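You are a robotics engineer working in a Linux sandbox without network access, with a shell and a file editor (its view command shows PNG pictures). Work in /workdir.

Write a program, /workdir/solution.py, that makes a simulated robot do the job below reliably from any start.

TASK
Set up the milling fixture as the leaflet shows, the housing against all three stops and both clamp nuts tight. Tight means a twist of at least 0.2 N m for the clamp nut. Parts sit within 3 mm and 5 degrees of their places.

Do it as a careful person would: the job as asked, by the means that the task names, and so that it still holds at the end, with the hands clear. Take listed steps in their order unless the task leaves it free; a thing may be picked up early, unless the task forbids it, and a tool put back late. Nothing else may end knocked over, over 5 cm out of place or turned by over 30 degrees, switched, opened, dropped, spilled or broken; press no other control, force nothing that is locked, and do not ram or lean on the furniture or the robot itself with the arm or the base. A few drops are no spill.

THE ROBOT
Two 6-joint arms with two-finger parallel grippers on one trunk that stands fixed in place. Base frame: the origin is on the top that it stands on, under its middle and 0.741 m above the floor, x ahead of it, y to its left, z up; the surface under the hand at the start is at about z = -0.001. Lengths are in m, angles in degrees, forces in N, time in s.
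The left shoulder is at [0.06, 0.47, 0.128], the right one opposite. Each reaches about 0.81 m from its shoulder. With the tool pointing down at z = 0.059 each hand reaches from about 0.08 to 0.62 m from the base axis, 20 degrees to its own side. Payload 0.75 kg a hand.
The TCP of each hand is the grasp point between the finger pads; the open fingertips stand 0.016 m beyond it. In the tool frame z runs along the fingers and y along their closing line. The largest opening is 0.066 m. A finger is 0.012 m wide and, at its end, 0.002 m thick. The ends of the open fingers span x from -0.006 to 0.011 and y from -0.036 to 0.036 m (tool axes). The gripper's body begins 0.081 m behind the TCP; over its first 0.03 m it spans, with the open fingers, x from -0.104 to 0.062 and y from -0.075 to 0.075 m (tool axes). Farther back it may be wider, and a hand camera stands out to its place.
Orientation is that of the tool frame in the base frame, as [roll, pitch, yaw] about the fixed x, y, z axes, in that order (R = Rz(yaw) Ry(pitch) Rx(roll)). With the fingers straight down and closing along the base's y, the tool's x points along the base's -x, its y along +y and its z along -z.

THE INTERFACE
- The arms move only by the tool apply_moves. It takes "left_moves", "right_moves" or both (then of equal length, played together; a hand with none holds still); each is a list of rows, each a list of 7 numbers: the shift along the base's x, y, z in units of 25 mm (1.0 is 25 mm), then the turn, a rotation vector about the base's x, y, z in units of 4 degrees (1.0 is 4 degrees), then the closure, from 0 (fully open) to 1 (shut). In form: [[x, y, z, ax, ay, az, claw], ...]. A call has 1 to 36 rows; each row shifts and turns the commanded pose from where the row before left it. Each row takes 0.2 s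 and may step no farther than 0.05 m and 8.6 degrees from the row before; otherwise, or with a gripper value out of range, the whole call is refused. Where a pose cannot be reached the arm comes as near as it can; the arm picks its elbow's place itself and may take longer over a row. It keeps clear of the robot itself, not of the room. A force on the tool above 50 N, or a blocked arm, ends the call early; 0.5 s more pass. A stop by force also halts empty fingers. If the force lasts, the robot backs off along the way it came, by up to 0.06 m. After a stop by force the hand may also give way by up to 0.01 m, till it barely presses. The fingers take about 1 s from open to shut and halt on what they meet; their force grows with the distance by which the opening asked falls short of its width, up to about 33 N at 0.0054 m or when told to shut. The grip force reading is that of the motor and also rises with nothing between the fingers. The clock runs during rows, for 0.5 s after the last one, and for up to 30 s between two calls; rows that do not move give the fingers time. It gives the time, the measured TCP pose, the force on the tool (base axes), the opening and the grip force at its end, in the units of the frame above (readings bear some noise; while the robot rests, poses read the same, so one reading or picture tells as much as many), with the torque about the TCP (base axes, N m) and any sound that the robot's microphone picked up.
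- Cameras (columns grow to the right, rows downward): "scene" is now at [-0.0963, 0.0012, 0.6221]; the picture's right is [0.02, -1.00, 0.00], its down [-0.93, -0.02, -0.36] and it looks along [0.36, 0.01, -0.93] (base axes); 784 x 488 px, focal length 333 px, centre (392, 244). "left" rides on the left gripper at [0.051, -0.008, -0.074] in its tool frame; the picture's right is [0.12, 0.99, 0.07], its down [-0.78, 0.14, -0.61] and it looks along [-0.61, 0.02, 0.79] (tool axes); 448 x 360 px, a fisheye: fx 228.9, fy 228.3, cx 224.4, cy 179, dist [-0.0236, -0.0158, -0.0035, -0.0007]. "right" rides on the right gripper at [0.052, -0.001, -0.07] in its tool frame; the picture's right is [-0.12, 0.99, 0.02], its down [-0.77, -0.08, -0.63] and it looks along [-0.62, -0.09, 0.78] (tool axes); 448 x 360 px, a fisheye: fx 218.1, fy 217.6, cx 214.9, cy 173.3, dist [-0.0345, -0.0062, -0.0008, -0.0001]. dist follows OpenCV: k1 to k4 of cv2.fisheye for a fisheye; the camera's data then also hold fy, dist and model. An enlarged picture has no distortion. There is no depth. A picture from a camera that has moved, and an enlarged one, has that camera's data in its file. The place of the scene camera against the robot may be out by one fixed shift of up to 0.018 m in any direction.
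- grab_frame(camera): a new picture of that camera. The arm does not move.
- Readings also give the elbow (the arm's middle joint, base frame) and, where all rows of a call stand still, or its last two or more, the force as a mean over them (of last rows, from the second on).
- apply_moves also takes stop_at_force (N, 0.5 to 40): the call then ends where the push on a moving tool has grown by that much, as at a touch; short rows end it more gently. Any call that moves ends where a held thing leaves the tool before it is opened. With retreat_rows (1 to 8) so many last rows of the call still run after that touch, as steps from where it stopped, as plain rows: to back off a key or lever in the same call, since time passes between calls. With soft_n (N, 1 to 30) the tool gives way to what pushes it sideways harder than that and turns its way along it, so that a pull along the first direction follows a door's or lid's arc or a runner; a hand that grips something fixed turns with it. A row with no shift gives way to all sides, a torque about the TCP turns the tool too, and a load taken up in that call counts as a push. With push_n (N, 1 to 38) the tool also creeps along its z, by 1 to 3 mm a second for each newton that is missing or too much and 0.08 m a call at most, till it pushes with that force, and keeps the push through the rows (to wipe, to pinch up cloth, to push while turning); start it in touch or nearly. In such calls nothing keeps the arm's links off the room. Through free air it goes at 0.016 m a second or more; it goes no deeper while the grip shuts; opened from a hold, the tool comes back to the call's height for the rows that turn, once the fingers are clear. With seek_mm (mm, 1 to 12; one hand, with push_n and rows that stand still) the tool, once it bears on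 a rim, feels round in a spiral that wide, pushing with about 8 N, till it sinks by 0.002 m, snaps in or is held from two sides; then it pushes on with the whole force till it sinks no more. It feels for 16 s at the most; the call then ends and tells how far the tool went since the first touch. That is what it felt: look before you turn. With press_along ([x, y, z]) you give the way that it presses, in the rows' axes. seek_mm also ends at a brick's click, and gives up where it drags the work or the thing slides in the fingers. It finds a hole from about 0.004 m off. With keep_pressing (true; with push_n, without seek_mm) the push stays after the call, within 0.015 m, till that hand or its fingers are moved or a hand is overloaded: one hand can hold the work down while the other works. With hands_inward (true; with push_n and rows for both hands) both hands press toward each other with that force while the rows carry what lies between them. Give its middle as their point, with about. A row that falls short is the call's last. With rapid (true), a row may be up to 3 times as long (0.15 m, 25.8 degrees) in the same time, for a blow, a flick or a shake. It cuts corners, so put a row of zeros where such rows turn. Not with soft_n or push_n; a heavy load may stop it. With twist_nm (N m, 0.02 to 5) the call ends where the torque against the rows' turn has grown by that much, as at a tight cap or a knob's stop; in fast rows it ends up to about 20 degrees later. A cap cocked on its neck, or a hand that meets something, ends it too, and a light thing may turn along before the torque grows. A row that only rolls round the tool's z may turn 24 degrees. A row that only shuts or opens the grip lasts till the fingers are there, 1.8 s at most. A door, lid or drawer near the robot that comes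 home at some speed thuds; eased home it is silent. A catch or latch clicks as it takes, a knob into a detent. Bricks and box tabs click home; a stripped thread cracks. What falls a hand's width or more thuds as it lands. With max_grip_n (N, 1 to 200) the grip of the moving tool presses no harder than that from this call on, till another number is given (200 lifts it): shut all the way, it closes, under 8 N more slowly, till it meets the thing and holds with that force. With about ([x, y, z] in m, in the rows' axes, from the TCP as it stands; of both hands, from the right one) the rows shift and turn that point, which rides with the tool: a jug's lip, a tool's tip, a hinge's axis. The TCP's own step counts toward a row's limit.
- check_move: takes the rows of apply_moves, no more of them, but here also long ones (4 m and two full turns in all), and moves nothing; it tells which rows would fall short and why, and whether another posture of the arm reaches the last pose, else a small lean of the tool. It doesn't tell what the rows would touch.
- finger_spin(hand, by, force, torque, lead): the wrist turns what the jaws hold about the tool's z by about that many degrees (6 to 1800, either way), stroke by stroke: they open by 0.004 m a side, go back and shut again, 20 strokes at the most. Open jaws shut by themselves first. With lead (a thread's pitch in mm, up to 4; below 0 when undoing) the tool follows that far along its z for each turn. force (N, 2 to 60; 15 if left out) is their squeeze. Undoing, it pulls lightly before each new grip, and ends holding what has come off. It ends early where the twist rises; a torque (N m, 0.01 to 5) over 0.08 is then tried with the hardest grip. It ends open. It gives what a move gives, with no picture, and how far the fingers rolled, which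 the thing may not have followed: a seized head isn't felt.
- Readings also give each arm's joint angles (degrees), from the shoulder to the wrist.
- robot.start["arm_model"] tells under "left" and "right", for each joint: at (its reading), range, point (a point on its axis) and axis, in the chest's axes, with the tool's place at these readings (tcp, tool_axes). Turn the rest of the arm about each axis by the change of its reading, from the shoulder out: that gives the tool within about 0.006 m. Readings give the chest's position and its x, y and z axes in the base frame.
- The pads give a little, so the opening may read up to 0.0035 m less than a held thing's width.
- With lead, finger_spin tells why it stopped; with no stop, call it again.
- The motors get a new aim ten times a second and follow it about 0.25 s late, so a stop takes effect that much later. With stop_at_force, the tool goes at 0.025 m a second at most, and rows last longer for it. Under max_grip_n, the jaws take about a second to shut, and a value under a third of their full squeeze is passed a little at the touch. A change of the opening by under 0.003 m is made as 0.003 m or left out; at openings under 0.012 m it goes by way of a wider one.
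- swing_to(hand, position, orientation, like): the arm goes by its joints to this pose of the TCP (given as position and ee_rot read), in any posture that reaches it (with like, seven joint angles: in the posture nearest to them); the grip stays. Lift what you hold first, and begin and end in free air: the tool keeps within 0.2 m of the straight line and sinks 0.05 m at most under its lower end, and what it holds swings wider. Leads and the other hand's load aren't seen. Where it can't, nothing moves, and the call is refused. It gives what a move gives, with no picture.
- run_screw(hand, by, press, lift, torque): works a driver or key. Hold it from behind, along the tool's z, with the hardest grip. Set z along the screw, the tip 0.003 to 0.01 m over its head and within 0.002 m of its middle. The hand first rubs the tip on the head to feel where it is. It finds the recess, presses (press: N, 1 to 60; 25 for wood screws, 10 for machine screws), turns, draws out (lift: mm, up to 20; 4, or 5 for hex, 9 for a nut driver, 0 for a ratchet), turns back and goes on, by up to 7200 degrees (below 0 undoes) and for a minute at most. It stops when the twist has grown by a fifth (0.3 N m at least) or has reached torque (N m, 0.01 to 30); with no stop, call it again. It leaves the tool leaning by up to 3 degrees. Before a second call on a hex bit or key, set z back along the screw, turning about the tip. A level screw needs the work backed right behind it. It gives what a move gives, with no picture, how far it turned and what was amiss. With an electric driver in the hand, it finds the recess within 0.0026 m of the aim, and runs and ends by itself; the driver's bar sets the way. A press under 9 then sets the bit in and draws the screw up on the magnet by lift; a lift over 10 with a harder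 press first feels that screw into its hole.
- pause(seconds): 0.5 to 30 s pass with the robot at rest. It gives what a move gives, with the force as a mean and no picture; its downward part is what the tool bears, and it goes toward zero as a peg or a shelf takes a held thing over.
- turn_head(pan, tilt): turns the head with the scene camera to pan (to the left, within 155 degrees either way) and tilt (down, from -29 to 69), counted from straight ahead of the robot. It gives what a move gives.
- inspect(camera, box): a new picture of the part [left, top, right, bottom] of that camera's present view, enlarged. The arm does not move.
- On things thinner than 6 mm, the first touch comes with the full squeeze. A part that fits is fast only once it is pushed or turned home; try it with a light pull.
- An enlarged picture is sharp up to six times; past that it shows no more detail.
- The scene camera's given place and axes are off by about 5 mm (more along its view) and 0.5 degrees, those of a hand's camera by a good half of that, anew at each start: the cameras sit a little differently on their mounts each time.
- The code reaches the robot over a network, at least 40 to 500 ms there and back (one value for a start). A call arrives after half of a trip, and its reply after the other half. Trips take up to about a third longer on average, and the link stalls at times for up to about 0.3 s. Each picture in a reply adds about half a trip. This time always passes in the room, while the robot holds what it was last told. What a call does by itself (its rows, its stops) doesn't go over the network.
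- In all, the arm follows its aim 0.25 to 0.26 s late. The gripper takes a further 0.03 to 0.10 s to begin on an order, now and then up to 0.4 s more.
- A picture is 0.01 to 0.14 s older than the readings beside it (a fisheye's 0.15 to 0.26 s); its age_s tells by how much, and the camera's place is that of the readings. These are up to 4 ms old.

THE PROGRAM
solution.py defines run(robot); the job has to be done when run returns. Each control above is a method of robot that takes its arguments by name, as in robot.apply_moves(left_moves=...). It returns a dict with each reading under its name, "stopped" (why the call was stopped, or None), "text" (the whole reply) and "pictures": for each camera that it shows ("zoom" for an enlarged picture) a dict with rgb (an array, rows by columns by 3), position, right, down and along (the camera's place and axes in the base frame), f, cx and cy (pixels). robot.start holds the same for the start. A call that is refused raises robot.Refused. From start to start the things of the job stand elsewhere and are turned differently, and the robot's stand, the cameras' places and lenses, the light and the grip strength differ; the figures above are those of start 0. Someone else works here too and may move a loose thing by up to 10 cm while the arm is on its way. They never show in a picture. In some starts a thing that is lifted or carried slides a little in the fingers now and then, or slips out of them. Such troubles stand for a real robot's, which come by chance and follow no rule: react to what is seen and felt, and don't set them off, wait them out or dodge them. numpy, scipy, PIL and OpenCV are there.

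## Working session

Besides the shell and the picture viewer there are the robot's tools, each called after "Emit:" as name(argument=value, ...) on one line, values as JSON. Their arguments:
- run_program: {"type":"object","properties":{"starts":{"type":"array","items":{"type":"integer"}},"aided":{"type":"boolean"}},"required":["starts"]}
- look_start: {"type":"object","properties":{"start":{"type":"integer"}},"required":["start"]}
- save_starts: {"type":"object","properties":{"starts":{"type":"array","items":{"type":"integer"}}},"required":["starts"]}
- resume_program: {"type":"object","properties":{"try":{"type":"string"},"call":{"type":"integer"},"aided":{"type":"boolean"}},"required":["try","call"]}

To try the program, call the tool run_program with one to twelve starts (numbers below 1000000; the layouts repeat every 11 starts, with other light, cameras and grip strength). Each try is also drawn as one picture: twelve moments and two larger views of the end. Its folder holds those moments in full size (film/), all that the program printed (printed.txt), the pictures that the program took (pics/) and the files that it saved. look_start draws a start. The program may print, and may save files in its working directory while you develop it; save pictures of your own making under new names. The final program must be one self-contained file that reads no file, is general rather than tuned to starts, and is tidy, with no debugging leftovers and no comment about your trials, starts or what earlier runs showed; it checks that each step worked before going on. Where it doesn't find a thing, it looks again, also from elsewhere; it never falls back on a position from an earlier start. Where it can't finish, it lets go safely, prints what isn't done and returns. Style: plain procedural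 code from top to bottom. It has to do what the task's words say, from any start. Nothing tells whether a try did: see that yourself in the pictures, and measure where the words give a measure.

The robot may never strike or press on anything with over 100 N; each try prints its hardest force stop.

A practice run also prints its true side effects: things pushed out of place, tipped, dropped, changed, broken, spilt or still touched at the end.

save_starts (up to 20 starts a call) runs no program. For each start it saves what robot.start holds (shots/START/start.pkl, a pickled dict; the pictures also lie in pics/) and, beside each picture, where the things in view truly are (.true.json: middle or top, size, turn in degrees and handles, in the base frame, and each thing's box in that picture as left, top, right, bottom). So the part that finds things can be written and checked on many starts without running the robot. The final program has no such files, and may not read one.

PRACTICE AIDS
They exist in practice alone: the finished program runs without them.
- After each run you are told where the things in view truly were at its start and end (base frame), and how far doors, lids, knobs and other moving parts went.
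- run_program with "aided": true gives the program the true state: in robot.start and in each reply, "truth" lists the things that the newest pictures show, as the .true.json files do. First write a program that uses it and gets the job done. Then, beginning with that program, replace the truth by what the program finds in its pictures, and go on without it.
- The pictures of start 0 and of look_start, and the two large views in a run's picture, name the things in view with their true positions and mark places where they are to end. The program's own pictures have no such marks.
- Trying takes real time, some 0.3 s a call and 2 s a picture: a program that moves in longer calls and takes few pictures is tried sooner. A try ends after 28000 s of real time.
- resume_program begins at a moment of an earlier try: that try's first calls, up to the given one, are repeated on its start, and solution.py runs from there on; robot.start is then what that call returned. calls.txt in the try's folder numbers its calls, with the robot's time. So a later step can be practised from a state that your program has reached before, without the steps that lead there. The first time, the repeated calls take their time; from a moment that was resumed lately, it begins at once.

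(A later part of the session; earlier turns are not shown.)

```bash
cd /workdir && cat src/a_base.py src/b_shapes.py src/c_arm.py
```

```text
"""Set up the milling fixture as the leaflet shows.

Lengths are in mm and angles in degrees; poses are 4x4 matrices in the base frame.
Shapes are given at nominal size; their common scale is measured at each start.
"""
import itertools

import cv2
import numpy as np
from numpy.linalg import inv, norm
from scipy import ndimage
from scipy.optimize import least_squares
from scipy.spatial.transform import Rotation
from scipy.stats import theilslopes

DEG = np.pi / 180
UP = np.array([0.0, 0.0, 1.0])


# ---------------------------------------------------------------- poses

def rot_x(angle):
    c, s = np.cos(angle * DEG), np.sin(angle * DEG)
    return np.array([[1, 0, 0], [0, c, -s], [0, s, c]])


def rot_y(angle):
    c, s = np.cos(angle * DEG), np.sin(angle * DEG)
    return np.array([[c, 0, s], [0, 1, 0], [-s, 0, c]])


def rot_z(angle):
    c, s = np.cos(angle * DEG), np.sin(angle * DEG)
    return np.array([[c, -s, 0], [s, c, 0], [0, 0, 1]])


def pose(position=(0, 0, 0), rotation=np.eye(3)):
    T = np.eye(4)
    T[:3, :3], T[:3, 3] = rotation, position
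    return T


def from_vector(v):
    return pose(v[:3], cv2.Rodrigues(np.asarray(v[3:6], float) * DEG)[0])


def to_vector(T):
    return np.r_[T[:3, 3], Rotation.from_matrix(T[:3, :3]).as_rotvec() / DEG]


def apply(T, points):
    return np.asarray(points, float) @ T[:3, :3].T + T[:3, 3]


def shifted(T, step):
    return pose(T[:3, 3] + step, T[:3, :3])


def unit(v):
    return v / (norm(v, axis=-1, keepdims=True) + 1e-12)


def angle_between(a, b):
    return np.arccos(np.clip(unit(a) @ unit(b), -1, 1)) / DEG


def heading(v):
    return np.arctan2(v[1], v[0]) / DEG


def wrapped(angle):
    return (angle + 180) % 360 - 180
# ---------------------------------------------------------------- shapes

def ring(radius, z, x=0.0, y=0.0):
    turn = np.arange(32) * np.pi / 16
    return np.c_[x + radius * np.cos(turn), y + radius * np.sin(turn), np.full(32, z)]


def oblong(x0, x1, y0, y1, z):
    return np.array([(x0, y0, z), (x1, y0, z), (x1, y1, z), (x0, y1, z)], float)


def edge_points(a, b, normal, other, spacing):
    """Rows of point, direction and the normals of the two faces that meet along the edge from a to b."""
    count = max(1, round(norm(b - a) / spacing))
    return [np.r_[a + (b - a) * t, unit(b - a), normal, other] for t in (np.arange(count) + .5) / count]


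def solid(*outlines, spacing=2.0):
    """A convex body through the given outlines: its faces and points along its edges."""
    outlines = np.array(outlines, float)
    middle = outlines.mean((0, 1))
    ahead = np.roll(outlines, -1, 1)
    sides = unit(np.cross(ahead[1:] - outlines[:-1], outlines[1:] - ahead[:-1]))
    caps = [np.broadcast_to(unit(np.cross(o[1] - o[0], o[2] - o[1])), (1, *o.shape)) for o in outlines[[0, -1]]]
    normals, anchors = np.concatenate([caps[0], sides, caps[1]]), np.concatenate([outlines[:1], outlines])
    normals = normals * np.sign(((anchors - middle) * normals).sum(-1, keepdims=True))
    edges = []
    for i, j in np.ndindex(outlines.shape[:2]):
        edges += edge_points(outlines[i, j], ahead[i, j], normals[i, j], normals[i + 1, j], spacing)
        if i:
            edges += edge_points(outlines[i - 1, j], outlines[i, j], normals[i, j - 1], normals[i, j], spacing)
    corners = outlines.reshape(-1, 3)
    normals = np.unique(normals.reshape(-1, 3).round(6), axis=0)
    return {"normals": normals, "offsets": (corners @ normals.T).max(0), "edges": np.array(edges),
            "corners": corners, "middle": middle, "radius": norm(corners - middle, axis=1).max()}


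def turned(*profile, x=0.0, y=0.0):
    return solid(*[ring(radius, z, x, y) for radius, z in profile])


def cuboid(x0, x1, y0, y1, z0, z1, spacing=2.0):
    return solid(oblong(x0, x1, y0, y1, z0), oblong(x0, x1, y0, y1, z1), spacing=spacing)


def mark(outline, normal=UP):
    """The edge of a bore or a label on a face."""
    return np.array([row for a, b in zip(outline, np.roll(outline, -1, 0)) for row in edge_points(a, b, normal, 0 * UP, 2)])


def shape(solids, marks=(), **facts):
    corners = np.concatenate([s["corners"] for s in solids])
    return dict(facts, solids=solids, edges=np.concatenate([s["edges"] for s in solids] + list(marks)), corners=corners,
                middle=(corners.min(0) + corners.max(0)) / 2, size=norm(np.ptp(corners, axis=0)))


def shank(y=0.0):
    return turned((3.9, -13), (4.87, -12), (4.87, 0), y=y)


def pin(colour, *profile):
    radius, height = np.max(profile, axis=0)
    return shape([turned(*profile), shank()], spots=[((0, 0, height - 2), colour)], width=2 * radius, height=height,
                 round=True, pegged=True, grips=[0], grip_height=max(2.7, height - 18))


PLATE_HEIGHT, RACK_HEIGHT, SHANK_LENGTH = 22, 20, 13
STUD_TOP, THREAD_TOP, PITCH = 63, 61, 1.25
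TIGHT, MOST_TWIST = 0.2, 0.6
HOLE_RADIUS = 5.17
# The plate's frame lies in the middle of its top, x to the right and y away as seen from its front.
HOLES = np.array([(x, y, 0) for x, y in (
    (-38, 18), (-38, -18), (38, 0), (-34, 38), (34, 38), (-60, -21), (-118, 0), (118, 0),
    (70, -48), (94, -48), (-82, 48), (82, 48), (-82, -48), (0, -48))], float)
# Middle and leeway of brightness, red against green and green against blue, counted from the plate's grey.
COLOURS = {"gold": ((-.3, .23, 1.05), (.5, .22, .57)), "black": ((-.9, 0, 0), (.52, .14, .14)),
           "grey": ((0, 0, 0), (.38, .09, .12)), "white": ((.5, 0, 0), (.6, .08, .1)),
           "red": ((-.45, .92, .13), (.6, .5, .55)), "blue": ((-.43, -.1, -.68), (.45, .25, .38))}
STRAP_SIDE = np.array([(-46, 0, 0), (45, 0, 0), (45, 0, 6), (29, 0, 12), (-46, 0, 12)])
LEAFLET_SIDE = np.array([(0, 0, 0), (0, 190, 0), (0, 150, 265)])
SHAPES = {
    "rest pad": pin("gold", (8, 0), (8, 11.5), (7.6, 12)),
    "stop pin": pin("black", (9.5, 0), (9.5, 21), (9.2, 22.6), (8.5, 24.4), (7.5, 26)),
    "heel post": pin("grey", (8, 0), (8, 41), (7, 42)),
    "housing": shape([cuboid(-50, 50, -28, 28, 0, 30, 3)],
                     [mark(ring(15, 30, -10)), mark(oblong(12, 33, -6, 6, 30)),
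                      mark(ring(4.25, 30, 22, 14)[::2]), mark(ring(4.25, 30, 22, -14)[::2])],
                     spots=[((22.5, 0, 30), "blue")], width=56, height=30,
                     round=False, pegged=False, grips=[0], grip_height=12),
    "setting block": shape([cuboid(-10.8, 10.8, -19.8, -.2, 15.9, 27.8), cuboid(-10.8, 10.8, -19.8, 19.8, 0, 15.9),
                            shank(-12), shank(12)], [mark(oblong(-10, 10, 1, 19, 16))],
                           spots=[((0, -10, 24), "red")], width=40, height=28,
                           round=False, pegged=True, grips=[0], grip_height=4),
    "strap": shape([solid(STRAP_SIDE - [0, 12, 0], STRAP_SIDE + [0, 12, 0], spacing=2.5)],
                   [mark(ring(5.5, 12)[::2]), mark(ring(5.5, 0)[::2], -UP)],
                   spots=[((x, 0, 8), "black") for x in (-36, -18, 18)], width=24, height=12,
                   round=False, pegged=False, grips=[0, -20, 20, -36, 36], grip_height=2.7),
    "nut": shape([turned((14, 5), (14, 14.2), (13.2, 15)), turned((8, 0), (8, 5))], [mark(ring(4.75, 15))],
                 spots=[(spot, "white") for spot in ring(9, 15)[::11]], width=28, height=15,
                 round=True, pegged=False, grips=[0], grip_height=3.5),
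    "leaflet": shape([solid(LEAFLET_SIDE - [210, 0, 0], LEAFLET_SIDE + [210, 0, 0], spacing=10)],
                     spots=[((x, 23, 40), "white") for x in (-182, 182)]),
    "plate": shape([cuboid(-140, 140, -70, 70, -PLATE_HEIGHT, 0, 6)]
                   + [turned((5, 0), (5, 51), (4, 53), x=x) for x in (-82, 82)]
                   + [turned((3.9, 53), (3.9, 59.5), (2.7, STUD_TOP), x=x) for x in (-82, 82)],
                   [mark(ring(HOLE_RADIUS, 0, x, y)) for x, y, _ in HOLES] + [mark(oblong(-140, -100, -70, -62, 0))],
                   spots=[((-120, -66, 0), "red")]),
}
# The leaflet's steps in their order: each part and its seat in the plate's frame (x, y, z, turn).
STEPS = ([("rest pad", (*hole, 0)) for hole in HOLES[:3]] + [("stop pin", (*hole, 0)) for hole in HOLES[3:6]]
         + [("housing", (-.5, .5, 12, 0))] + [("heel post", (*hole, 0)) for hole in HOLES[6:8]]
         + [("setting block", (82, -48, 0, -90)), ("strap", (-82, 0, 42, 0)), ("strap", (82, 0, 42, 180)),
            ("nut", (82, 0, 54, 0)), ("nut", (-82, 0, 54, 0))])

# The mast and the feet of the arms, in the base frame.
MAST = [turned((50, 0), (50, 45)), turned((32, 45), (32, 110)),
        solid(oblong(-22, 22, -22, 22, 110), oblong(-118, -74, -22, 22, 470), spacing=99)]
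ARM_FOOT = [cuboid(-215, 102, -102, 102, -10, 8, 99), cuboid(-170, 0, -55, 55, 8, 80, 99),
            turned((80, 8), (80, 80)), turned((60, 80), (60, 170))]
FLOOR = [cuboid(-60, 60, -60, 60, -20, 0, 99)]

# The gripper in the tool's frame. A finger is given as on the +y side with the jaws shut.
WIDEST = 66
FINGERTIPS = np.array([3.5, 0, 16.2])
PADS = FINGERTIPS - 5 * UP
FINGER_END = (oblong(-1.4, 8.5, 0, 1.55, 16.2), oblong(-15.8, 16.8, 3.95, 19.6, -25))
FINGER_ROOT = (oblong(-19, 20, 4, 23, -25), oblong(-28, 31, 4, 27, -38), oblong(-28, 31, 4, 27, -81))

HAND = [(oblong(*sides, z0), oblong(*sides, z1)) for *sides, z0, z1 in (
    (20, 66, -28, 28, -66, -105), (-28, 28, -75, 75, -81, -105), (-112, 0, -36, 36, -98, -145), (-35, 35, -40, 40, -105, -230))]


def fingers(width, sections):
    return [solid(*(np.array(outlines) + [0, width / 2, 0]) * [1, side, 1], spacing=1.0)
            for outlines in sections for side in (1, -1)]


def scaled(T, scale):
    return pose(T[:3, 3], T[:3, :3] * scale)
# ---------------------------------------------------------------- the arms

# Joints: waist, shoulder from the vertical, elbow from straight, forearm roll, wrist pitch, wrist roll.
JOINT_LOW = np.array([-150, -80, 22, -100, 14, -170])
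JOINT_HIGH = np.array([150, 78, 160, 100, 120, 170])
ELBOW_BACK = np.array([-78, 0, 300])
# Spread of an arm's errors: joint zeros, joint flex per N m, place of its foot, seat of its camera.
ERROR_SPREAD = np.array([3, 2, 2, 4, 3, 3, 0, .08, .15, .3, .4, 0,
                         3, 3, 3, .3, .3, .1, 3.5, 3, 4.5, .35, .35, .35])


def forward(arm, q):
    waist = rot_z(q[0])
    forearm = waist @ rot_y(q[1] + q[2])
    tool = forearm @ rot_z(q[3]) @ rot_y(q[4]) @ rot_z(q[5])
    links = np.column_stack([(waist @ rot_y(q[1]))[:, 2], forearm[:, 2], tool[:, 2]])
    return pose(arm["shoulder"] + links @ arm["links"], tool)


def inverse(arm, T):
    upper, fore, hand = arm["links"]
    wrist = T[:3, 3] - hand * T[:3, 2] - arm["shoulder"]
    elbow = np.arccos(np.clip((wrist @ wrist - upper ** 2 - fore ** 2) / (2 * upper * fore), -1, 1))
    lean = np.arctan2(norm(wrist[:2]), wrist[2]) - np.arctan2(fore * np.sin(elbow), upper + fore * np.cos(elbow))
    M = (rot_z(heading(wrist)) @ rot_y((lean + elbow) / DEG)).T @ T[:3, :3]
    return np.array([heading(wrist) * DEG, lean, elbow, np.arctan2(M[1, 2], M[0, 2]),
                     np.arccos(np.clip(M[2, 2], -1, 1)), np.arctan2(M[2, 1], -M[2, 0])]) / DEG


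def weight_torques(q):
    """Rough torque of the arm's own weight on each joint, in N m."""
    forearm = rot_y(q[1] + q[2])
    rolled = forearm @ rot_z(q[3])
    hand = (rolled @ rot_y(q[4]))[:, 2]
    wrist = 0.8 * np.array([-hand[1], hand[0], 0])
    elbow = wrist[1] + 4.0 * forearm[0, 2]
    return np.array([0, elbow + 6.5 * np.sin(q[1] * DEG), elbow, wrist @ forearm[:, 2], wrist @ rolled[:, 1], 0])


def true_pose(arm, q, errors):
    return from_vector(errors[12:18]) @ forward(arm, q + errors[:6] + errors[6:12] * weight_torques(q))


def joints_for(arm, T):
    """The joint readings at which the tool truly stands at T."""
    errors = arm["errors"]
    q = inverse(arm, inv(from_vector(errors[12:18])) @ T) - errors[:6]
    q[5] = wrapped(q[5])
    return q - errors[6:12] * weight_torques(q)


def leeway(arm, T):
    """Roughly the degrees by which the arm at T stays within its joints' range and its elbow off the wall."""
    q = joints_for(arm, T)
    waist, shoulder = (q + arm["errors"][:6])[:2]
    elbow = arm["shoulder"] + rot_z(waist) @ rot_y(shoulder) @ ELBOW_BACK
    return min((q - JOINT_LOW).min(), (JOINT_HIGH - q).min(), (apply(inv(arm["wall"]), elbow)[1] - 10) / 5)


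def tool_pose(arm):
    return true_pose(arm, arm["joints"], arm["errors"])


def camera_seat(arm):
    return from_vector(arm["errors"][18:]) @ arm["mount"]


def read_pose(reading, side):
    turn = Rotation.from_euler("xyz", reading[side + "_ee_rot"], degrees=True).as_matrix()
    return pose(np.array(reading[side + "_position"]) * 1000, turn)


def given_camera(picture):
    return pose(np.array(picture["position"]) * 1000, Rotation.from_matrix(
        np.column_stack([picture["right"], picture["down"], picture["along"]])).as_matrix())


def make_arm(robot, side):
    start = robot.start
    model = start["arm_model"][side]
    points = np.array([model["point"][1], model["point"][3], model["point"][5], model["tcp"]]) * 1000
    arm = {"robot": robot, "side": side, "shoulder": points[0] + np.array(start["chest position"]) * 1000,
           "links": norm(np.diff(points, axis=0), axis=1), "errors": np.zeros(24), "claw": 0.0,
           "wall": pose((0, -590, 0)), "offset": np.zeros(6), "lens": start["pictures"][side],
           "sights": [], "fingertips seen": [], "held": None,
           "mount": inv(read_pose(start, side)) @ given_camera(start["pictures"][side])}
    take_reading(arm, start)
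    arm["command"] = forward(arm, arm["joints"] - sag(arm["joints"]))
    return arm


def take_reading(arm, reply):
    side = arm["side"]
    arm["reply"] = reply
    arm["joints"] = inverse(arm, read_pose(reply, side))
    arm["width"] = reply[side + "_grip_width"] * 1000
    arm["force"] = np.array(reply[side + "_ft_force"])


def dead_band(q):
    """How far each joint's command may lead it before friction lets it move."""
    return np.array([.3, .15, .45, .1, .1, .2]) + np.array([0, .075, 0, 0, 0, 0]) * np.abs(weight_torques(q))


def sag(q):
    return np.array([0, .15, .12, .45, 1.15, 0]) * weight_torques(q)


def strain(arm):
    """How far each joint's command leads it against friction and whatever the hand touches."""
    return inverse(arm, arm["command"]) - arm["joints"] + sag(arm["joints"]) - arm["offset"]


def rows_for(arm, commands):
    rows = []
    for last, T in zip([arm["command"], *commands], commands):
        turn = to_vector(pose(rotation=T[:3, :3] @ last[:3, :3].T))[3:]
        rows.append([float(v) for v in (*(T - last)[:3, 3] / 25, *turn / 4, arm["claw"])])
    return rows


def play(arm, commands, touching=False, **options):
    """Send commanded poses as rows. Tells whether all of them ran."""
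    for first in range(0, len(commands), 36):
        rows = rows_for(arm, commands[first:first + 36])
        arm["command"] = commands[first + len(rows) - 1]
        reply = arm["robot"].apply_moves(**{arm["side"] + "_moves": rows}, **options)
        take_reading(arm, reply)
        if "heard" in reply["text"]: log("HEARD", reply["text"].split("heard")[1][:60])  #DBG
        if reply["stopped"] or "out of reach" in reply["text"]:
            log("STOP", arm["side"], reply["stopped"] or reply["text"].split("out of reach")[1][:150], arm["force"])  #DBG
            arm["command"] = read_pose(reply, arm["side"])
            return False
    if not touching:
        band = dead_band(arm["joints"])
        arm["offset"] += strain(arm) - np.clip(strain(arm), -band, band)
        if np.abs(arm["offset"]).max() > 3:
            log("RESYNC", arm["offset"])  #DBG
            arm["command"], arm["offset"] = forward(arm, inverse(arm, arm["command"]) - arm["offset"]), np.zeros(6)
    return True


def route(arm, start, goal, stride):
    """Poses from start to goal that go round the shoulder and keep the wrist within its range."""
    q0, q1 = inverse(arm, start), inverse(arm, goal)
    ends = [T[:3, 3] - arm["shoulder"] for T in (start, goal)]
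    c0, c1 = (np.array([norm(p[:2]), heading(p), p[2]]) for p in ends)
    for count in itertools.count(max(1, int(norm(ends[1] - ends[0]) / stride))):
        poses = [start]
        for t in np.arange(1, count + 1) / count:
            reach, azimuth, height = c0 + (c1 - c0) * t
            poses.append(pose(arm["shoulder"] + rot_z(azimuth) @ [reach, 0, height],
                              forward(arm, q0 + (q1 - q0) * t)[:3, :3]))
        steps = np.array([to_vector(inv(a) @ b) for a, b in zip(poses, poses[1:])])
        if norm(steps[:, :3], axis=1).max() <= stride and norm(steps[:, 3:], axis=1).max() <= 8.4:
            return poses[1:]


def move(arm, goals, stride=45, rest=0, **options):
    """Go through true tool poses, allowing for the sag and the friction of the joints, then rest for some rows."""
    q, command = arm["joints"], arm["command"]
    slack = np.clip(strain(arm), -dead_band(q), dead_band(q))
    commands = []
    for goal in goals:
        target = joints_for(arm, goal)
        slack = np.where(np.abs(target - q) > 0.05, np.sign(target - q) * dead_band(target), slack)
        end = forward(arm, target + arm["offset"] + slack - sag(target))
        commands += route(arm, command, end, stride)
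        q, command = target, end
    return play(arm, commands + [command] * rest, **options)


def settle(arm, goal, tolerance, point=FINGERTIPS, sunk=99):
    """Correct till a point of the tool is where the goal has it, within a tolerance sideways and one in height.

    It also ends when the point has sunk by the given depth under its goal.
    """
    for attempt in range(10):
        here = tool_pose(arm)
        miss = apply(goal, point) - apply(here, point)
        aside = miss + miss[2] * (apply(dipped(arm, here, 1), point) - apply(here, point))
        high = abs(miss[2]) / tolerance[1]
        if max(norm(aside[:2]) / tolerance[0], high) < 1 + attempt / 12 or miss[2] > sunk:
            trace("settled", attempt, aside[:2], miss[2], "tilt", to_vector(inv(here) @ goal)[3:])  #DBG
            return True
        turn = to_vector(inv(here) @ goal)[3:]
        turn = from_vector(np.r_[point, turn - np.clip(turn, -.5, .5)]) @ pose(-point)
        step = np.clip(.8 * (miss if high > .5 else aside), -8, 8)
        if attempt == 9 or arm["force"][2] > 12 and step[2] <= 0 or not move(arm, [shifted(here @ turn, step)]):
            log("not settled", attempt, miss, arm["force"])  #DBG
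            return False


def dipped(arm, T, depth):
    """The pose lowered by the shoulder alone, so that the other joints stay where friction holds them."""
    q = joints_for(arm, T)
    q[1] += depth / norm((T[:3, 3] - arm["shoulder"])[:2]) / DEG
    return true_pose(arm, q, arm["errors"])


def set_opening(arm, width):
    arm["claw"] = float(np.clip(1 - width / WIDEST, 0, 1))
    return play(arm, [arm["command"]], touching=True)


def pointing_down(position, yaw=0):
    return pose(position, rot_z(yaw) @ rot_y(180))


def parking_pose(arm):
    """High on the arm's own side, out of the scene camera's way."""
    return pointing_down([270, 0.85 * arm["shoulder"][1], 270])
```

```bash
cd /workdir && cat src/d_cam.py src/e_match.py src/f_world.py src/g_calib.py
```

```text
# ---------------------------------------------------------------- pictures

def project(view, points):
    """Pixels of base-frame points in a view."""
    X = apply(inv(view["pose"]), points)
    return X[..., :2] / np.maximum(X[..., 2:], 1e-3) * view["f"] + [view["cx"] - .5, view["cy"] - .5]


def rays(view, pixels):
    xy = (np.asarray(pixels, float) - [view["cx"] - .5, view["cy"] - .5]) / view["f"]
    return np.concatenate([xy, np.ones_like(xy[..., :1])], -1) @ view["pose"][:3, :3].T


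def sample(image, pixels):
    pixels = np.clip(pixels, -9, 9999).astype(np.float32)
    return cv2.remap(image, pixels[..., 0], pixels[..., 1], cv2.INTER_LINEAR, borderMode=cv2.BORDER_REPLICATE)


def in_picture(view, pixels, margin=2):
    return ((pixels >= margin) & (pixels <= np.array(view["rgb"].shape[1::-1]) - 1 - margin)).all(-1)


def enlarge(robot, camera, lens, points):
    """An enlarged picture that holds the given points of the camera's own frame."""
    radius = norm(points[:, :2], axis=1, keepdims=True) + 1e-9
    angle = np.minimum(np.arctan2(radius, points[:, 2:]), 1.4)
    if "dist" in lens:
        spread = angle * (1 + sum(k * angle ** (2 * i + 2) for i, k in enumerate(lens["dist"])))
    else:
        spread = np.tan(angle)
    pixels = points[:, :2] / radius * spread * lens["f"] + [lens["cx"], lens["cy"]]
    size = np.array(lens["rgb"].shape[1::-1])
    low = np.clip(pixels.min(0), 0, size - 24)
    high = np.clip(pixels.max(0) + 1, low + 24, size)
    view = dict(robot.inspect(camera=camera, box=[int(v) for v in (*low, *high)])["pictures"]["zoom"])
    view["tone"] = np.log(view["rgb"].astype(np.float32) + 20)
    return view


def hand_view(arm, points):
    camera = tool_pose(arm) @ camera_seat(arm)
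    view = enlarge(arm["robot"], arm["side"], arm["lens"], apply(inv(camera), points))
    arm["joints"] = inverse(arm, given_camera(view) @ inv(arm["mount"]))
    view["pose"] = tool_pose(arm) @ camera_seat(arm)
    view.update(tool=tool_pose(arm), width=arm["width"], read=read_pose(arm["reply"], arm["side"]))  #DBG
    keep_view(view, arm)  #DBG
    return view


def scene_view(job, points):
    view = enlarge(job["robot"], "scene", job["lens"], apply(inv(job["camera"]), points))
    view["pose"] = job["camera"]
    keep_view(view, None)  #DBG
    return view


def box_corners(low, high):
    return np.array(list(itertools.product(*zip(low, high))), float)


# ---------------------------------------------------------------- the plate's holes as a measuring mark

def dark_spots(view, plate, reach):
    """Hole-sized dark spots in the plane of the plate's top, in the plate's frame."""
    u, v = np.meshgrid(np.arange(-reach[0], reach[0]), np.arange(-reach[1], reach[1]))
    pixels = project(view, apply(plate, np.dstack([u, v, 0 * u])))
    flat = cv2.GaussianBlur(sample(view["tone"].mean(2), pixels), (0, 0), .8)
    around = np.sort([np.roll(flat, np.round(rot_z(a)[:2, 0] * 9).astype(int), (0, 1)) for a in range(0, 360, 30)], 0)
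    score = cv2.GaussianBlur(around[:3].mean(0) - cv2.GaussianBlur(flat, (0, 0), 2), (0, 0), 1.2)
    peaks = (score == ndimage.maximum_filter(score, 9)) & (score > .08) & in_picture(view, pixels)
    return (u[peaks] + 1j * v[peaks])[np.argsort(-score[peaks])[:40]]


def match_holes(view, plate, reach, turn):
    """Pair dark spots with the hole pattern, turned by no more than the given angle. Gives holes and pixels."""
    spots, holes = dark_spots(view, plate, reach), HOLES[:, 0] + 1j * HOLES[:, 1]
    first, second = np.nonzero(~np.eye(len(spots), dtype=bool))
    best = 0, np.zeros((0, 3)), np.zeros((0, 2))
    for a, b in itertools.combinations(holes, 2):
        factor = (spots[first] - spots[second]) / (a - b)
        fits = (np.abs(np.log(np.abs(factor))) < .2) & (np.abs(np.angle(factor)) <= turn * DEG)
        if abs(a - b) < 60 or not fits.any():
            continue
        gaps = np.abs((factor[fits, None] * (holes - a) + spots[first[fits], None])[:, :, None] - spots)
        votes = np.exp(-(gaps.min(2) / 4) ** 2).sum(1)
        if votes.max() > best[0]:
            gaps = gaps[votes.argmax()]
            seen = spots[gaps.argmin(1)[gaps.min(1) < 6]]
            pixels = project(view, apply(plate, np.c_[seen.real, seen.imag, 0 * seen.real]))
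            best = votes.max(), HOLES[gaps.min(1) < 6], pixels
    return best[1:]


def hole_rims(view, plate, window):
    """Fit a circle to each open hole's rim. Gives the holes and the pixels of their middles."""
    grey = view["rgb"].astype(np.float32).mean(2)
    out = np.array([rot_z(a)[:, 0] for a in np.arange(32) * 11.25])
    radii = np.arange(HOLE_RADIUS - window, HOLE_RADIUS + window, .1)
    basis = np.c_[out[:, :2], np.ones(32)]
    holes, middles = [], []
    for hole in HOLES:
        pixels = project(view, apply(plate, hole + out[:, None] * radii[:, None]))
        if not in_picture(view, pixels).all():
            continue
        steepest = ndimage.gaussian_filter1d(sample(grey, pixels), 3, order=1, mode="nearest").argmax(1)
        weights = usable = (steepest > 0) * (steepest < len(radii) - 1) * 1.0
        for _ in range(5):
            circle = np.linalg.lstsq(basis * weights[:, None], radii[steepest] * weights, rcond=None)[0]
            off = basis @ circle - radii[steepest]
            weights = usable / (1 + (off / .3) ** 2)
        if (np.abs(off) < .6).sum() >= 23 and abs(circle[2] - HOLE_RADIUS) < .7:
            holes.append(hole)
            middles.append(hole + [circle[0], circle[1], 0])
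    return np.reshape(holes, (-1, 3)), project(view, apply(plate, np.reshape(middles, (-1, 3))))


def fit_points(view, guess, points, pixels, spread):
    """The pose near the guess that shows the points at the pixels, its covariance and the misfit in pixels."""
    def misfit(x):
        return np.r_[(project(view, apply(guess @ from_vector(x), points)) - pixels).ravel() / .2, x / spread]
    fit = least_squares(misfit, np.zeros(6), loss="soft_l1", f_scale=3)
    return guess @ from_vector(fit.x), inv(fit.jac.T @ fit.jac), np.median(np.abs(fit.fun[:-6])) * .2


def sight_plate(view, plate, scale, reach=(220, 150), turn=20):
    """The camera's pose in the frame of the nominal-size plate, with its covariance; None if it isn't seen."""
    view = dict(view, pose=resized(inv(plate) @ view["pose"], 1 / scale))
    loose = np.array([300, 300, 100, 8, 8, 200])
    holes, pixels = match_holes(view, pose(), reach, turn)
    if len(holes) < 6:
        return None
    sight = rays(view, pixels)
    flat = view["pose"][:2, 3] - sight[:, :2] * view["pose"][2, 3] / sight[:, 2:]
    factor, middle = np.polyfit(holes[:, :2] @ [1, 1j], flat @ [1, 1j], 1)
    found = pose([middle.real, middle.imag, 0], rot_z(np.angle(factor) / DEG))
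    for window in (3, 2):
        found = fit_points(view, found, holes, pixels, loose)[0]
        holes, pixels = hole_rims(view, found, window)
        if len(holes) < 6:
            return None
    found, covariance, misfit = fit_points(view, found, holes, pixels, loose)
    return (inv(found) @ view["pose"], covariance) if misfit < .3 else None


def resized(T, factor):
    return pose(T[:3, 3] * factor, T[:3, :3])
# ---------------------------------------------------------------- matching shapes to pictures

def hidden(points, eye, bodies):
    """Which points lie behind one of the bodies, each a pair of solids and their frame."""
    covered = np.zeros(len(points), bool)
    for solids, frame in bodies:
        back = inv(frame)
        origin = apply(back, eye)
        sight = apply(back, points) - origin
        for body in solids:
            if not (norm(np.cross(unit(sight), body["middle"] - origin), axis=1) < body["radius"]).any():
                continue
            rate = sight @ body["normals"].T + 1e-9
            crossing = (body["offsets"] - .15 - body["normals"] @ origin) / rate
            enter, leave = np.where(rate < 0, crossing, 0).max(1), np.where(rate > 0, crossing, 1).min(1)
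            covered |= np.maximum(enter, 0) < np.minimum(leave, 1)
    return covered


def seen_edges(view, form, frame, others=()):
    """The rows of a shape's edge points that show in a view, and which of them are on its outline."""
    eye = view["pose"][:3, 3]
    edges = form["edges"]
    sight = unit(apply(inv(frame), eye) - edges[:, :3])
    first, second = (sight * edges[:, 6:9]).sum(1), (sight * edges[:, 9:]).sum(1)
    crease = ((edges[:, 6:9] * edges[:, 9:]).sum(1) < .95) & (np.minimum(first, second) > .1)
    outline = (first > 0) != (second > 0)
    edges, outline = edges[crease | outline], outline[crease | outline]
    free = ~hidden(apply(frame, edges[:, :3]), eye, [(form["solids"], frame), *others])
    return edges[free], outline[free]


def edge_pixels(view, edges, frame):
    """Pixels of edge points and the unit normals of the edges in the picture."""
    pixels = project(view, apply(frame, edges[:, :3]))
    along = unit(project(view, apply(frame, edges[:, :3] + .1 * edges[:, 3:6])) - pixels)
    return pixels, along[:, ::-1] * [1, -1]


def pixels_per_mm(view, point):
    return view["f"] / max(apply(inv(view["pose"]), point)[2], 1)


def gradients(view, blur):
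    """Steps of brightness and hue across and down the picture."""
    key = ("gradients", round(blur * 4))
    if key not in view:
        blur = key[1] / 4
        mixed = view["tone"] @ np.float32([[1 / 3, 1.4, 0], [1 / 3, -1.4, 1], [1 / 3, 0, -1]])
        smooth = cv2.GaussianBlur(mixed, (0, 0), blur) * np.float32(np.hypot(blur, 1) * 2.5 / 8)
        view[key] = cv2.Sobel(smooth, -1, 1, 0), cv2.Sobel(smooth, -1, 0, 1)
    return view[key]


def edge_strength(across, down, normal_x, normal_y):
    """The step across an edge of the given normal, and how surely that is such an edge, from 0 to 1."""
    step = ((across * normal_x + down * normal_y) ** 2).sum(-1)
    whole = (across ** 2 + down ** 2).sum(-1) + 1e-9
    return np.sqrt(step), step / (step + .12 ** 2) * (step / whole) ** 4


def nearest_edges(view, pixels, normals, window, blur):
    """For each edge point the offset to the likeliest edge along its normal, and that edge's strength."""
    offsets = np.linspace(-window, window, 2 * int(window / .5) + 3)
    spots = pixels[:, None] + normals[:, None] * offsets[:, None]
    step, strength = edge_strength(*(sample(g, spots) for g in gradients(view, blur)), *normals.T[:, :, None, None])
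    left, middle, right = step[:, :-2], step[:, 1:-1], step[:, 2:]
    strength = strength[:, 1:-1] * (middle > left) * (middle >= right)
    pick = np.arange(len(pixels)), (strength * middle ** .3 * np.exp(-(offsets[1:-1] / window) ** 2)).argmax(1)
    between = (left - right)[pick] / np.minimum(2 * (left - 2 * middle + right)[pick], -1e-6)
    return offsets[1:-1][pick[1]] + np.clip(between, -1, 1) * (offsets[1] - offsets[0]), strength[pick]


def refine(sights, form, guess, scale, freedom, window):
    """Fit a shape's edges to pairs of a view and the bodies that may hide it.

    The columns of freedom are the shifts and turns, in the shape's frame, that are to be expected.
    Gives the pose and the share of its edges that the pictures bear out.
    """
    x, score = np.zeros(freedom.shape[1]), 0.0
    for reach in (window, window, window * .6, window * .4, 0, 0):
        T = guess @ from_vector(freedom @ x)
        terms = []
        for view, others in sights:
            edges, outline = seen_edges(view, form, scaled(T, scale), others)
            pixels, normals = edge_pixels(view, edges, scaled(T, scale))
            inside = in_picture(view, pixels, 3)
            if inside.sum() < 12:
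                continue
            edges, outline, pixels, normals = edges[inside], outline[inside], pixels[inside], normals[inside]
            zoom = pixels_per_mm(view, apply(T, edges[:, :3].mean(0) * scale))
            fine = max(.9, .3 * zoom)
            span = max(reach * zoom, 2 * fine)
            offsets, strength = nearest_edges(view, pixels, normals, span, max(.7, .14 * zoom))
            slopes = [((project(view, apply(guess @ from_vector(freedom @ (x + dx)), edges[:, :3] * scale)) - pixels)
                       * normals).sum(1) / .01 for dx in np.eye(len(x)) * .01]
            terms.append(np.c_[np.transpose(slopes) / fine, offsets / fine, strength, np.where(outline, 1, .4),
                               np.full(len(pixels), .35 * span / fine)])
        if not terms:
            return T, 0.0
        terms = np.concatenate(terms)
        slopes, (offsets, strength, worth, limit) = terms[:, :-4], terms[:, -4:].T
        change = np.zeros(len(x))
        for _ in range(6):
            weights = strength * worth / (1 + ((slopes @ change - offsets) / limit) ** 2) ** 2 * .5
            change = np.linalg.solve((slopes.T * weights) @ slopes + np.eye(len(x)), (slopes.T * weights) @ offsets - x)
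        x += change
        score = np.average(strength * np.exp(-(slopes @ change - offsets) ** 2 / 2), weights=worth)
    return guess @ from_vector(freedom @ x), score


def edge_maps(view, shrink):
    """Widened edge strengths for eight directions in the picture made smaller."""
    key = ("maps", shrink)
    if key not in view:
        across, down = (cv2.resize(g, None, fx=1 / shrink, fy=1 / shrink, interpolation=cv2.INTER_LINEAR)
                        for g in gradients(view, .7 * shrink))
        maps = [edge_strength(across, down, *np.float32(rot_z(22.5 * i)[:2, 0]))[1] for i in range(8)]
        view[key] = np.array([np.pad(cv2.blur(cv2.dilate(m, np.ones((3, 3))), (3, 3)) - .7 * cv2.blur(m, (13, 13)), 1)
                              for m in maps])
    return view[key]


def sweep(view, form, frame, others, shifts, cell):
    """Rough scores of a shape at many shifts from its frame."""
    edges, outline = seen_edges(view, form, frame, others)
    edges = np.concatenate([edges[outline], edges[~outline][::2]])
    if len(edges) < 12:
        return np.zeros(len(shifts))
    edges = edges[np.linspace(0, len(edges) - 1, min(len(edges), 70)).astype(int)]
    normals = edge_pixels(view, edges, frame)[1]
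    direction = np.round(np.arctan2(normals[:, 1], normals[:, 0]) * 8 / np.pi).astype(int) % 8
    shrink = max(1, round(cell * pixels_per_mm(view, frame[:3, 3]) / 2))
    maps = edge_maps(view, shrink)
    pixels = (project(view, apply(frame, edges[:, :3]) + shifts[:, None]) + .5) / shrink + 1
    column, row = np.clip(pixels, 0, np.array(maps.shape[:0:-1]) - 1).astype(int).transpose(2, 0, 1)
    return maps[direction, row, column].mean(1)


def on_a_top(T, spread, turn, height=0.0, tilt=0.0):
    """The freedom of a thing that lies on something: it may slide and turn, and little else."""
    back = T[:3, :3].T
    return np.kron(np.eye(2), back) * [spread, spread, height, tilt, tilt, turn]
# ---------------------------------------------------------------- what stands where

def bodies(job, without=None):
    """Everything that is known to stand in the room, as pairs of solids and their frame."""
    held = [arm["held"] for arm in job["arms"]]
    things = [thing for thing in job["things"] if not any(thing is other for other in (without, *held))]
    return ([(SHAPES[thing["kind"]]["solids"], scaled(thing["pose"], job["scale"])) for thing in things]
            + job["racks"] + [(SHAPES["plate"]["solids"], scaled(job["plate"], job["scale"])), (MAST, pose())]
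            + [(ARM_FOOT, pose(arm["shoulder"] * [1, 1, 0])) for arm in job["arms"]])


def distances(points, solids, frame):
    """About how far each point lies outside a body, up to 30 mm."""
    local, gaps = apply(inv(frame), points), np.full(len(points), 30.0)
    for body in solids:
        near = ((local - body["middle"]) ** 2).sum(1) < (body["radius"] + 30) ** 2
        if near.any():
            gaps[near] = np.minimum(gaps[near], (local[near] @ body["normals"].T - body["offsets"]).max(1))
    return gaps


def lattice(outlines, counts):
    """Points all through a body between oblong outlines."""
    a, b, c = (t.reshape(-1, 1) for t in np.meshgrid(*(np.linspace(0, 1, n) for n in counts)))
    layers = [o[0] + a * (o[1] - o[0]) + b * (o[3] - o[0]) for o in outlines]
    return np.concatenate([low + c * (high - low) for low, high in zip(layers, layers[1:])])


FINGER_POINTS = np.r_[lattice(FINGER_END, (5, 3, 9)), lattice(FINGER_ROOT, (6, 3, 4))]
HAND_POINTS = np.concatenate([lattice(part, (6, 6, 3)) for part in HAND])


def hand_gaps(job, T, width, around):
    """The room between the hand at T and the table and each body, less a margin that grows behind the fingertips."""
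    finger = FINGER_POINTS + [0, width / 2, 0]
    points = np.r_[finger, finger * [1, -1, 1], HAND_POINTS]
    margin, points = .5 + .05 * (FINGERTIPS[2] - points[:, 2]), apply(T, points)
    return np.array([(gaps - margin).min() for gaps in
                     [points[:, 2] - job["table"], apply(inv(job["arms"][1]["wall"]), points)[:, 1] + 15]
                     + [distances(points, *body) for body in around]])


def clearance(job, T, width):
    return hand_gaps(job, T, width, bodies(job)).min()


def seat_pose(job, seat):
    return job["plate"] @ pose(np.array(seat[:3]) * job["scale"], rot_z(seat[3]))


def middle_of(job, thing):
    return apply(thing["pose"], SHAPES[thing["kind"]]["middle"] * job["scale"])
# ---------------------------------------------------------------- measuring the robot against the plate

# Views of the plate: wrist roll, tilt outward, tilt sideways, distance of the camera.
CALIBRATION_VIEWS = ((0, 35, 0, 300), (-70, 20, 18, 240), (-150, 5, 0, 200), (-75, 0, 0, 190), (0, -5, 0, 190),
                     (75, 0, 0, 190), (150, 5, 0, 200), (70, 20, -18, 240), (0, 5, 0, 290))


def adjust(job):
    """Fit the plate's pose and size and the errors of both arms and all cameras to what has been seen."""
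    arms = job["arms"]
    spread = np.r_[50, 50, 8, 20, .08, 11, 11, 12, .6, .6, .6, ERROR_SPREAD, ERROR_SPREAD]

    def unpack(x):
        y = x * spread
        plate = pose([*job["first plate"][:2, 3] + y[:2], PLATE_HEIGHT - 3 + y[2]],
                     rot_z(heading(job["first plate"][:, 0]) + y[3]))
        return plate, 1 + y[4], given_camera(job["lens"]) @ from_vector(y[5:11]), y[11:].reshape(2, -1)

    def misfit(x):
        plate, scale, camera, errors = unpack(x)
        terms = [x, job["sight"][1] @ to_vector(job["sight"][0] @ inv(resized(inv(plate) @ camera, 1 / scale)))]
        for arm, own in zip(arms, errors):
            seat = from_vector(own[18:]) @ arm["mount"]
            terms += [(apply(seat, tip) - FINGERTIPS) / .25 for tip in arm["fingertips seen"]]
            for q, seen, weight in arm["sights"]:
                expected = resized(inv(plate) @ true_pose(arm, q, own) @ seat, 1 / scale)
                terms.append(weight @ to_vector(seen @ inv(expected)))
        return np.concatenate(terms)

    fit = least_squares(misfit, job.get("fit", np.zeros(len(spread))), max_nfev=5, method="dogbox", x_scale=10)
    job["fit"] = fit.x
    job["plate"], job["scale"], job["camera"], errors = unpack(fit.x)
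    job["table"] = job["plate"][2, 3] - PLATE_HEIGHT * job["scale"]
    for arm, own in zip(arms, errors):
        arm["errors"] = own
    DBG["fit"] = fit  #DBG
    log("adjust rms", np.sqrt(np.mean(fit.fun[len(spread):] ** 2)), "max", np.abs(fit.fun[len(spread):]).max(), "plate", job["plate"][:3, 3], heading(job["plate"][:, 0]), "len", job["scale"] * 280, "table", job["table"])  #DBG


def sight_weight(covariance):
    return np.linalg.cholesky(inv(covariance + np.diag([.3, .3, .25, .06, .06, .05]) ** 2)).T


def look_at_plate(job, arm, roll, outward, sideways, distance):
    """Take the hand to one view of the plate and note where its camera truly is."""
    aim = apply(job["plate"], [-np.sign(arm["shoulder"][1]) * 25, 10, 0])
    turn = rot_z(heading(aim - arm["shoulder"])) @ rot_x(sideways) @ rot_y(180 - outward) @ rot_z(roll)
    gaze = turn @ rot_y(-45 if distance > 250 and outward < 20 else -12)[:, 2]
    goal = pose(aim - gaze * distance - turn @ arm["mount"][:3, 3], turn)
    goal[2, 3] = max(goal[2, 3], 130)
    for _ in range(12):
        if leeway(arm, goal) > 0 and clearance(job, goal, 66) > 15:
            break
        goal = shifted(goal, unit(np.array([250, arm["shoulder"][1] / 2, 200]) - goal[:3, 3]) * 15)
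    move(arm, [goal])
    play(arm, [arm["command"]])
    view = hand_view(arm, apply(job["plate"], (HOLES * [1.15, 1.4, 1]) * job["scale"]))
    seen = sight_plate(view, job["plate"], job["scale"])
    trace("calibration view", view["id"], goal[:3, 3], arm["joints"], seen is not None)  #DBG
    if seen:
        arm["sights"].append((arm["joints"], seen[0], sight_weight(seen[1])))


def look_at_fingers(arm):
    """Find the empty fingers in the hand's own picture, which tells how its camera sits."""
    view = dict(hand_view(arm, apply(tool_pose(arm), box_corners((-12, -48, -10), (14, 48, 18)))), pose=arm["mount"])
    form = shape(fingers(arm["width"], [FINGER_END]))
    form["edges"] = form["edges"][form["edges"][:, 2] > -10]
    edges, outline = seen_edges(view, form, pose())
    form["edges"] = edges[outline]
    shifts = np.array(list(itertools.product(np.arange(-13.5, 14, 1.5), repeat=3)))
    guess = pose(shifts[sweep(view, form, pose(), [], shifts, 1.5).argmax()])
    found, score = refine([(view, [])], form, guess, 1, np.eye(6)[:, :3] * 8, 2)
    log("fingers", arm["side"], -found[:3, 3], score)  #DBG
    if score > .5:
        arm["fingertips seen"].append(apply(inv(arm["mount"]) @ found, FINGERTIPS))
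```

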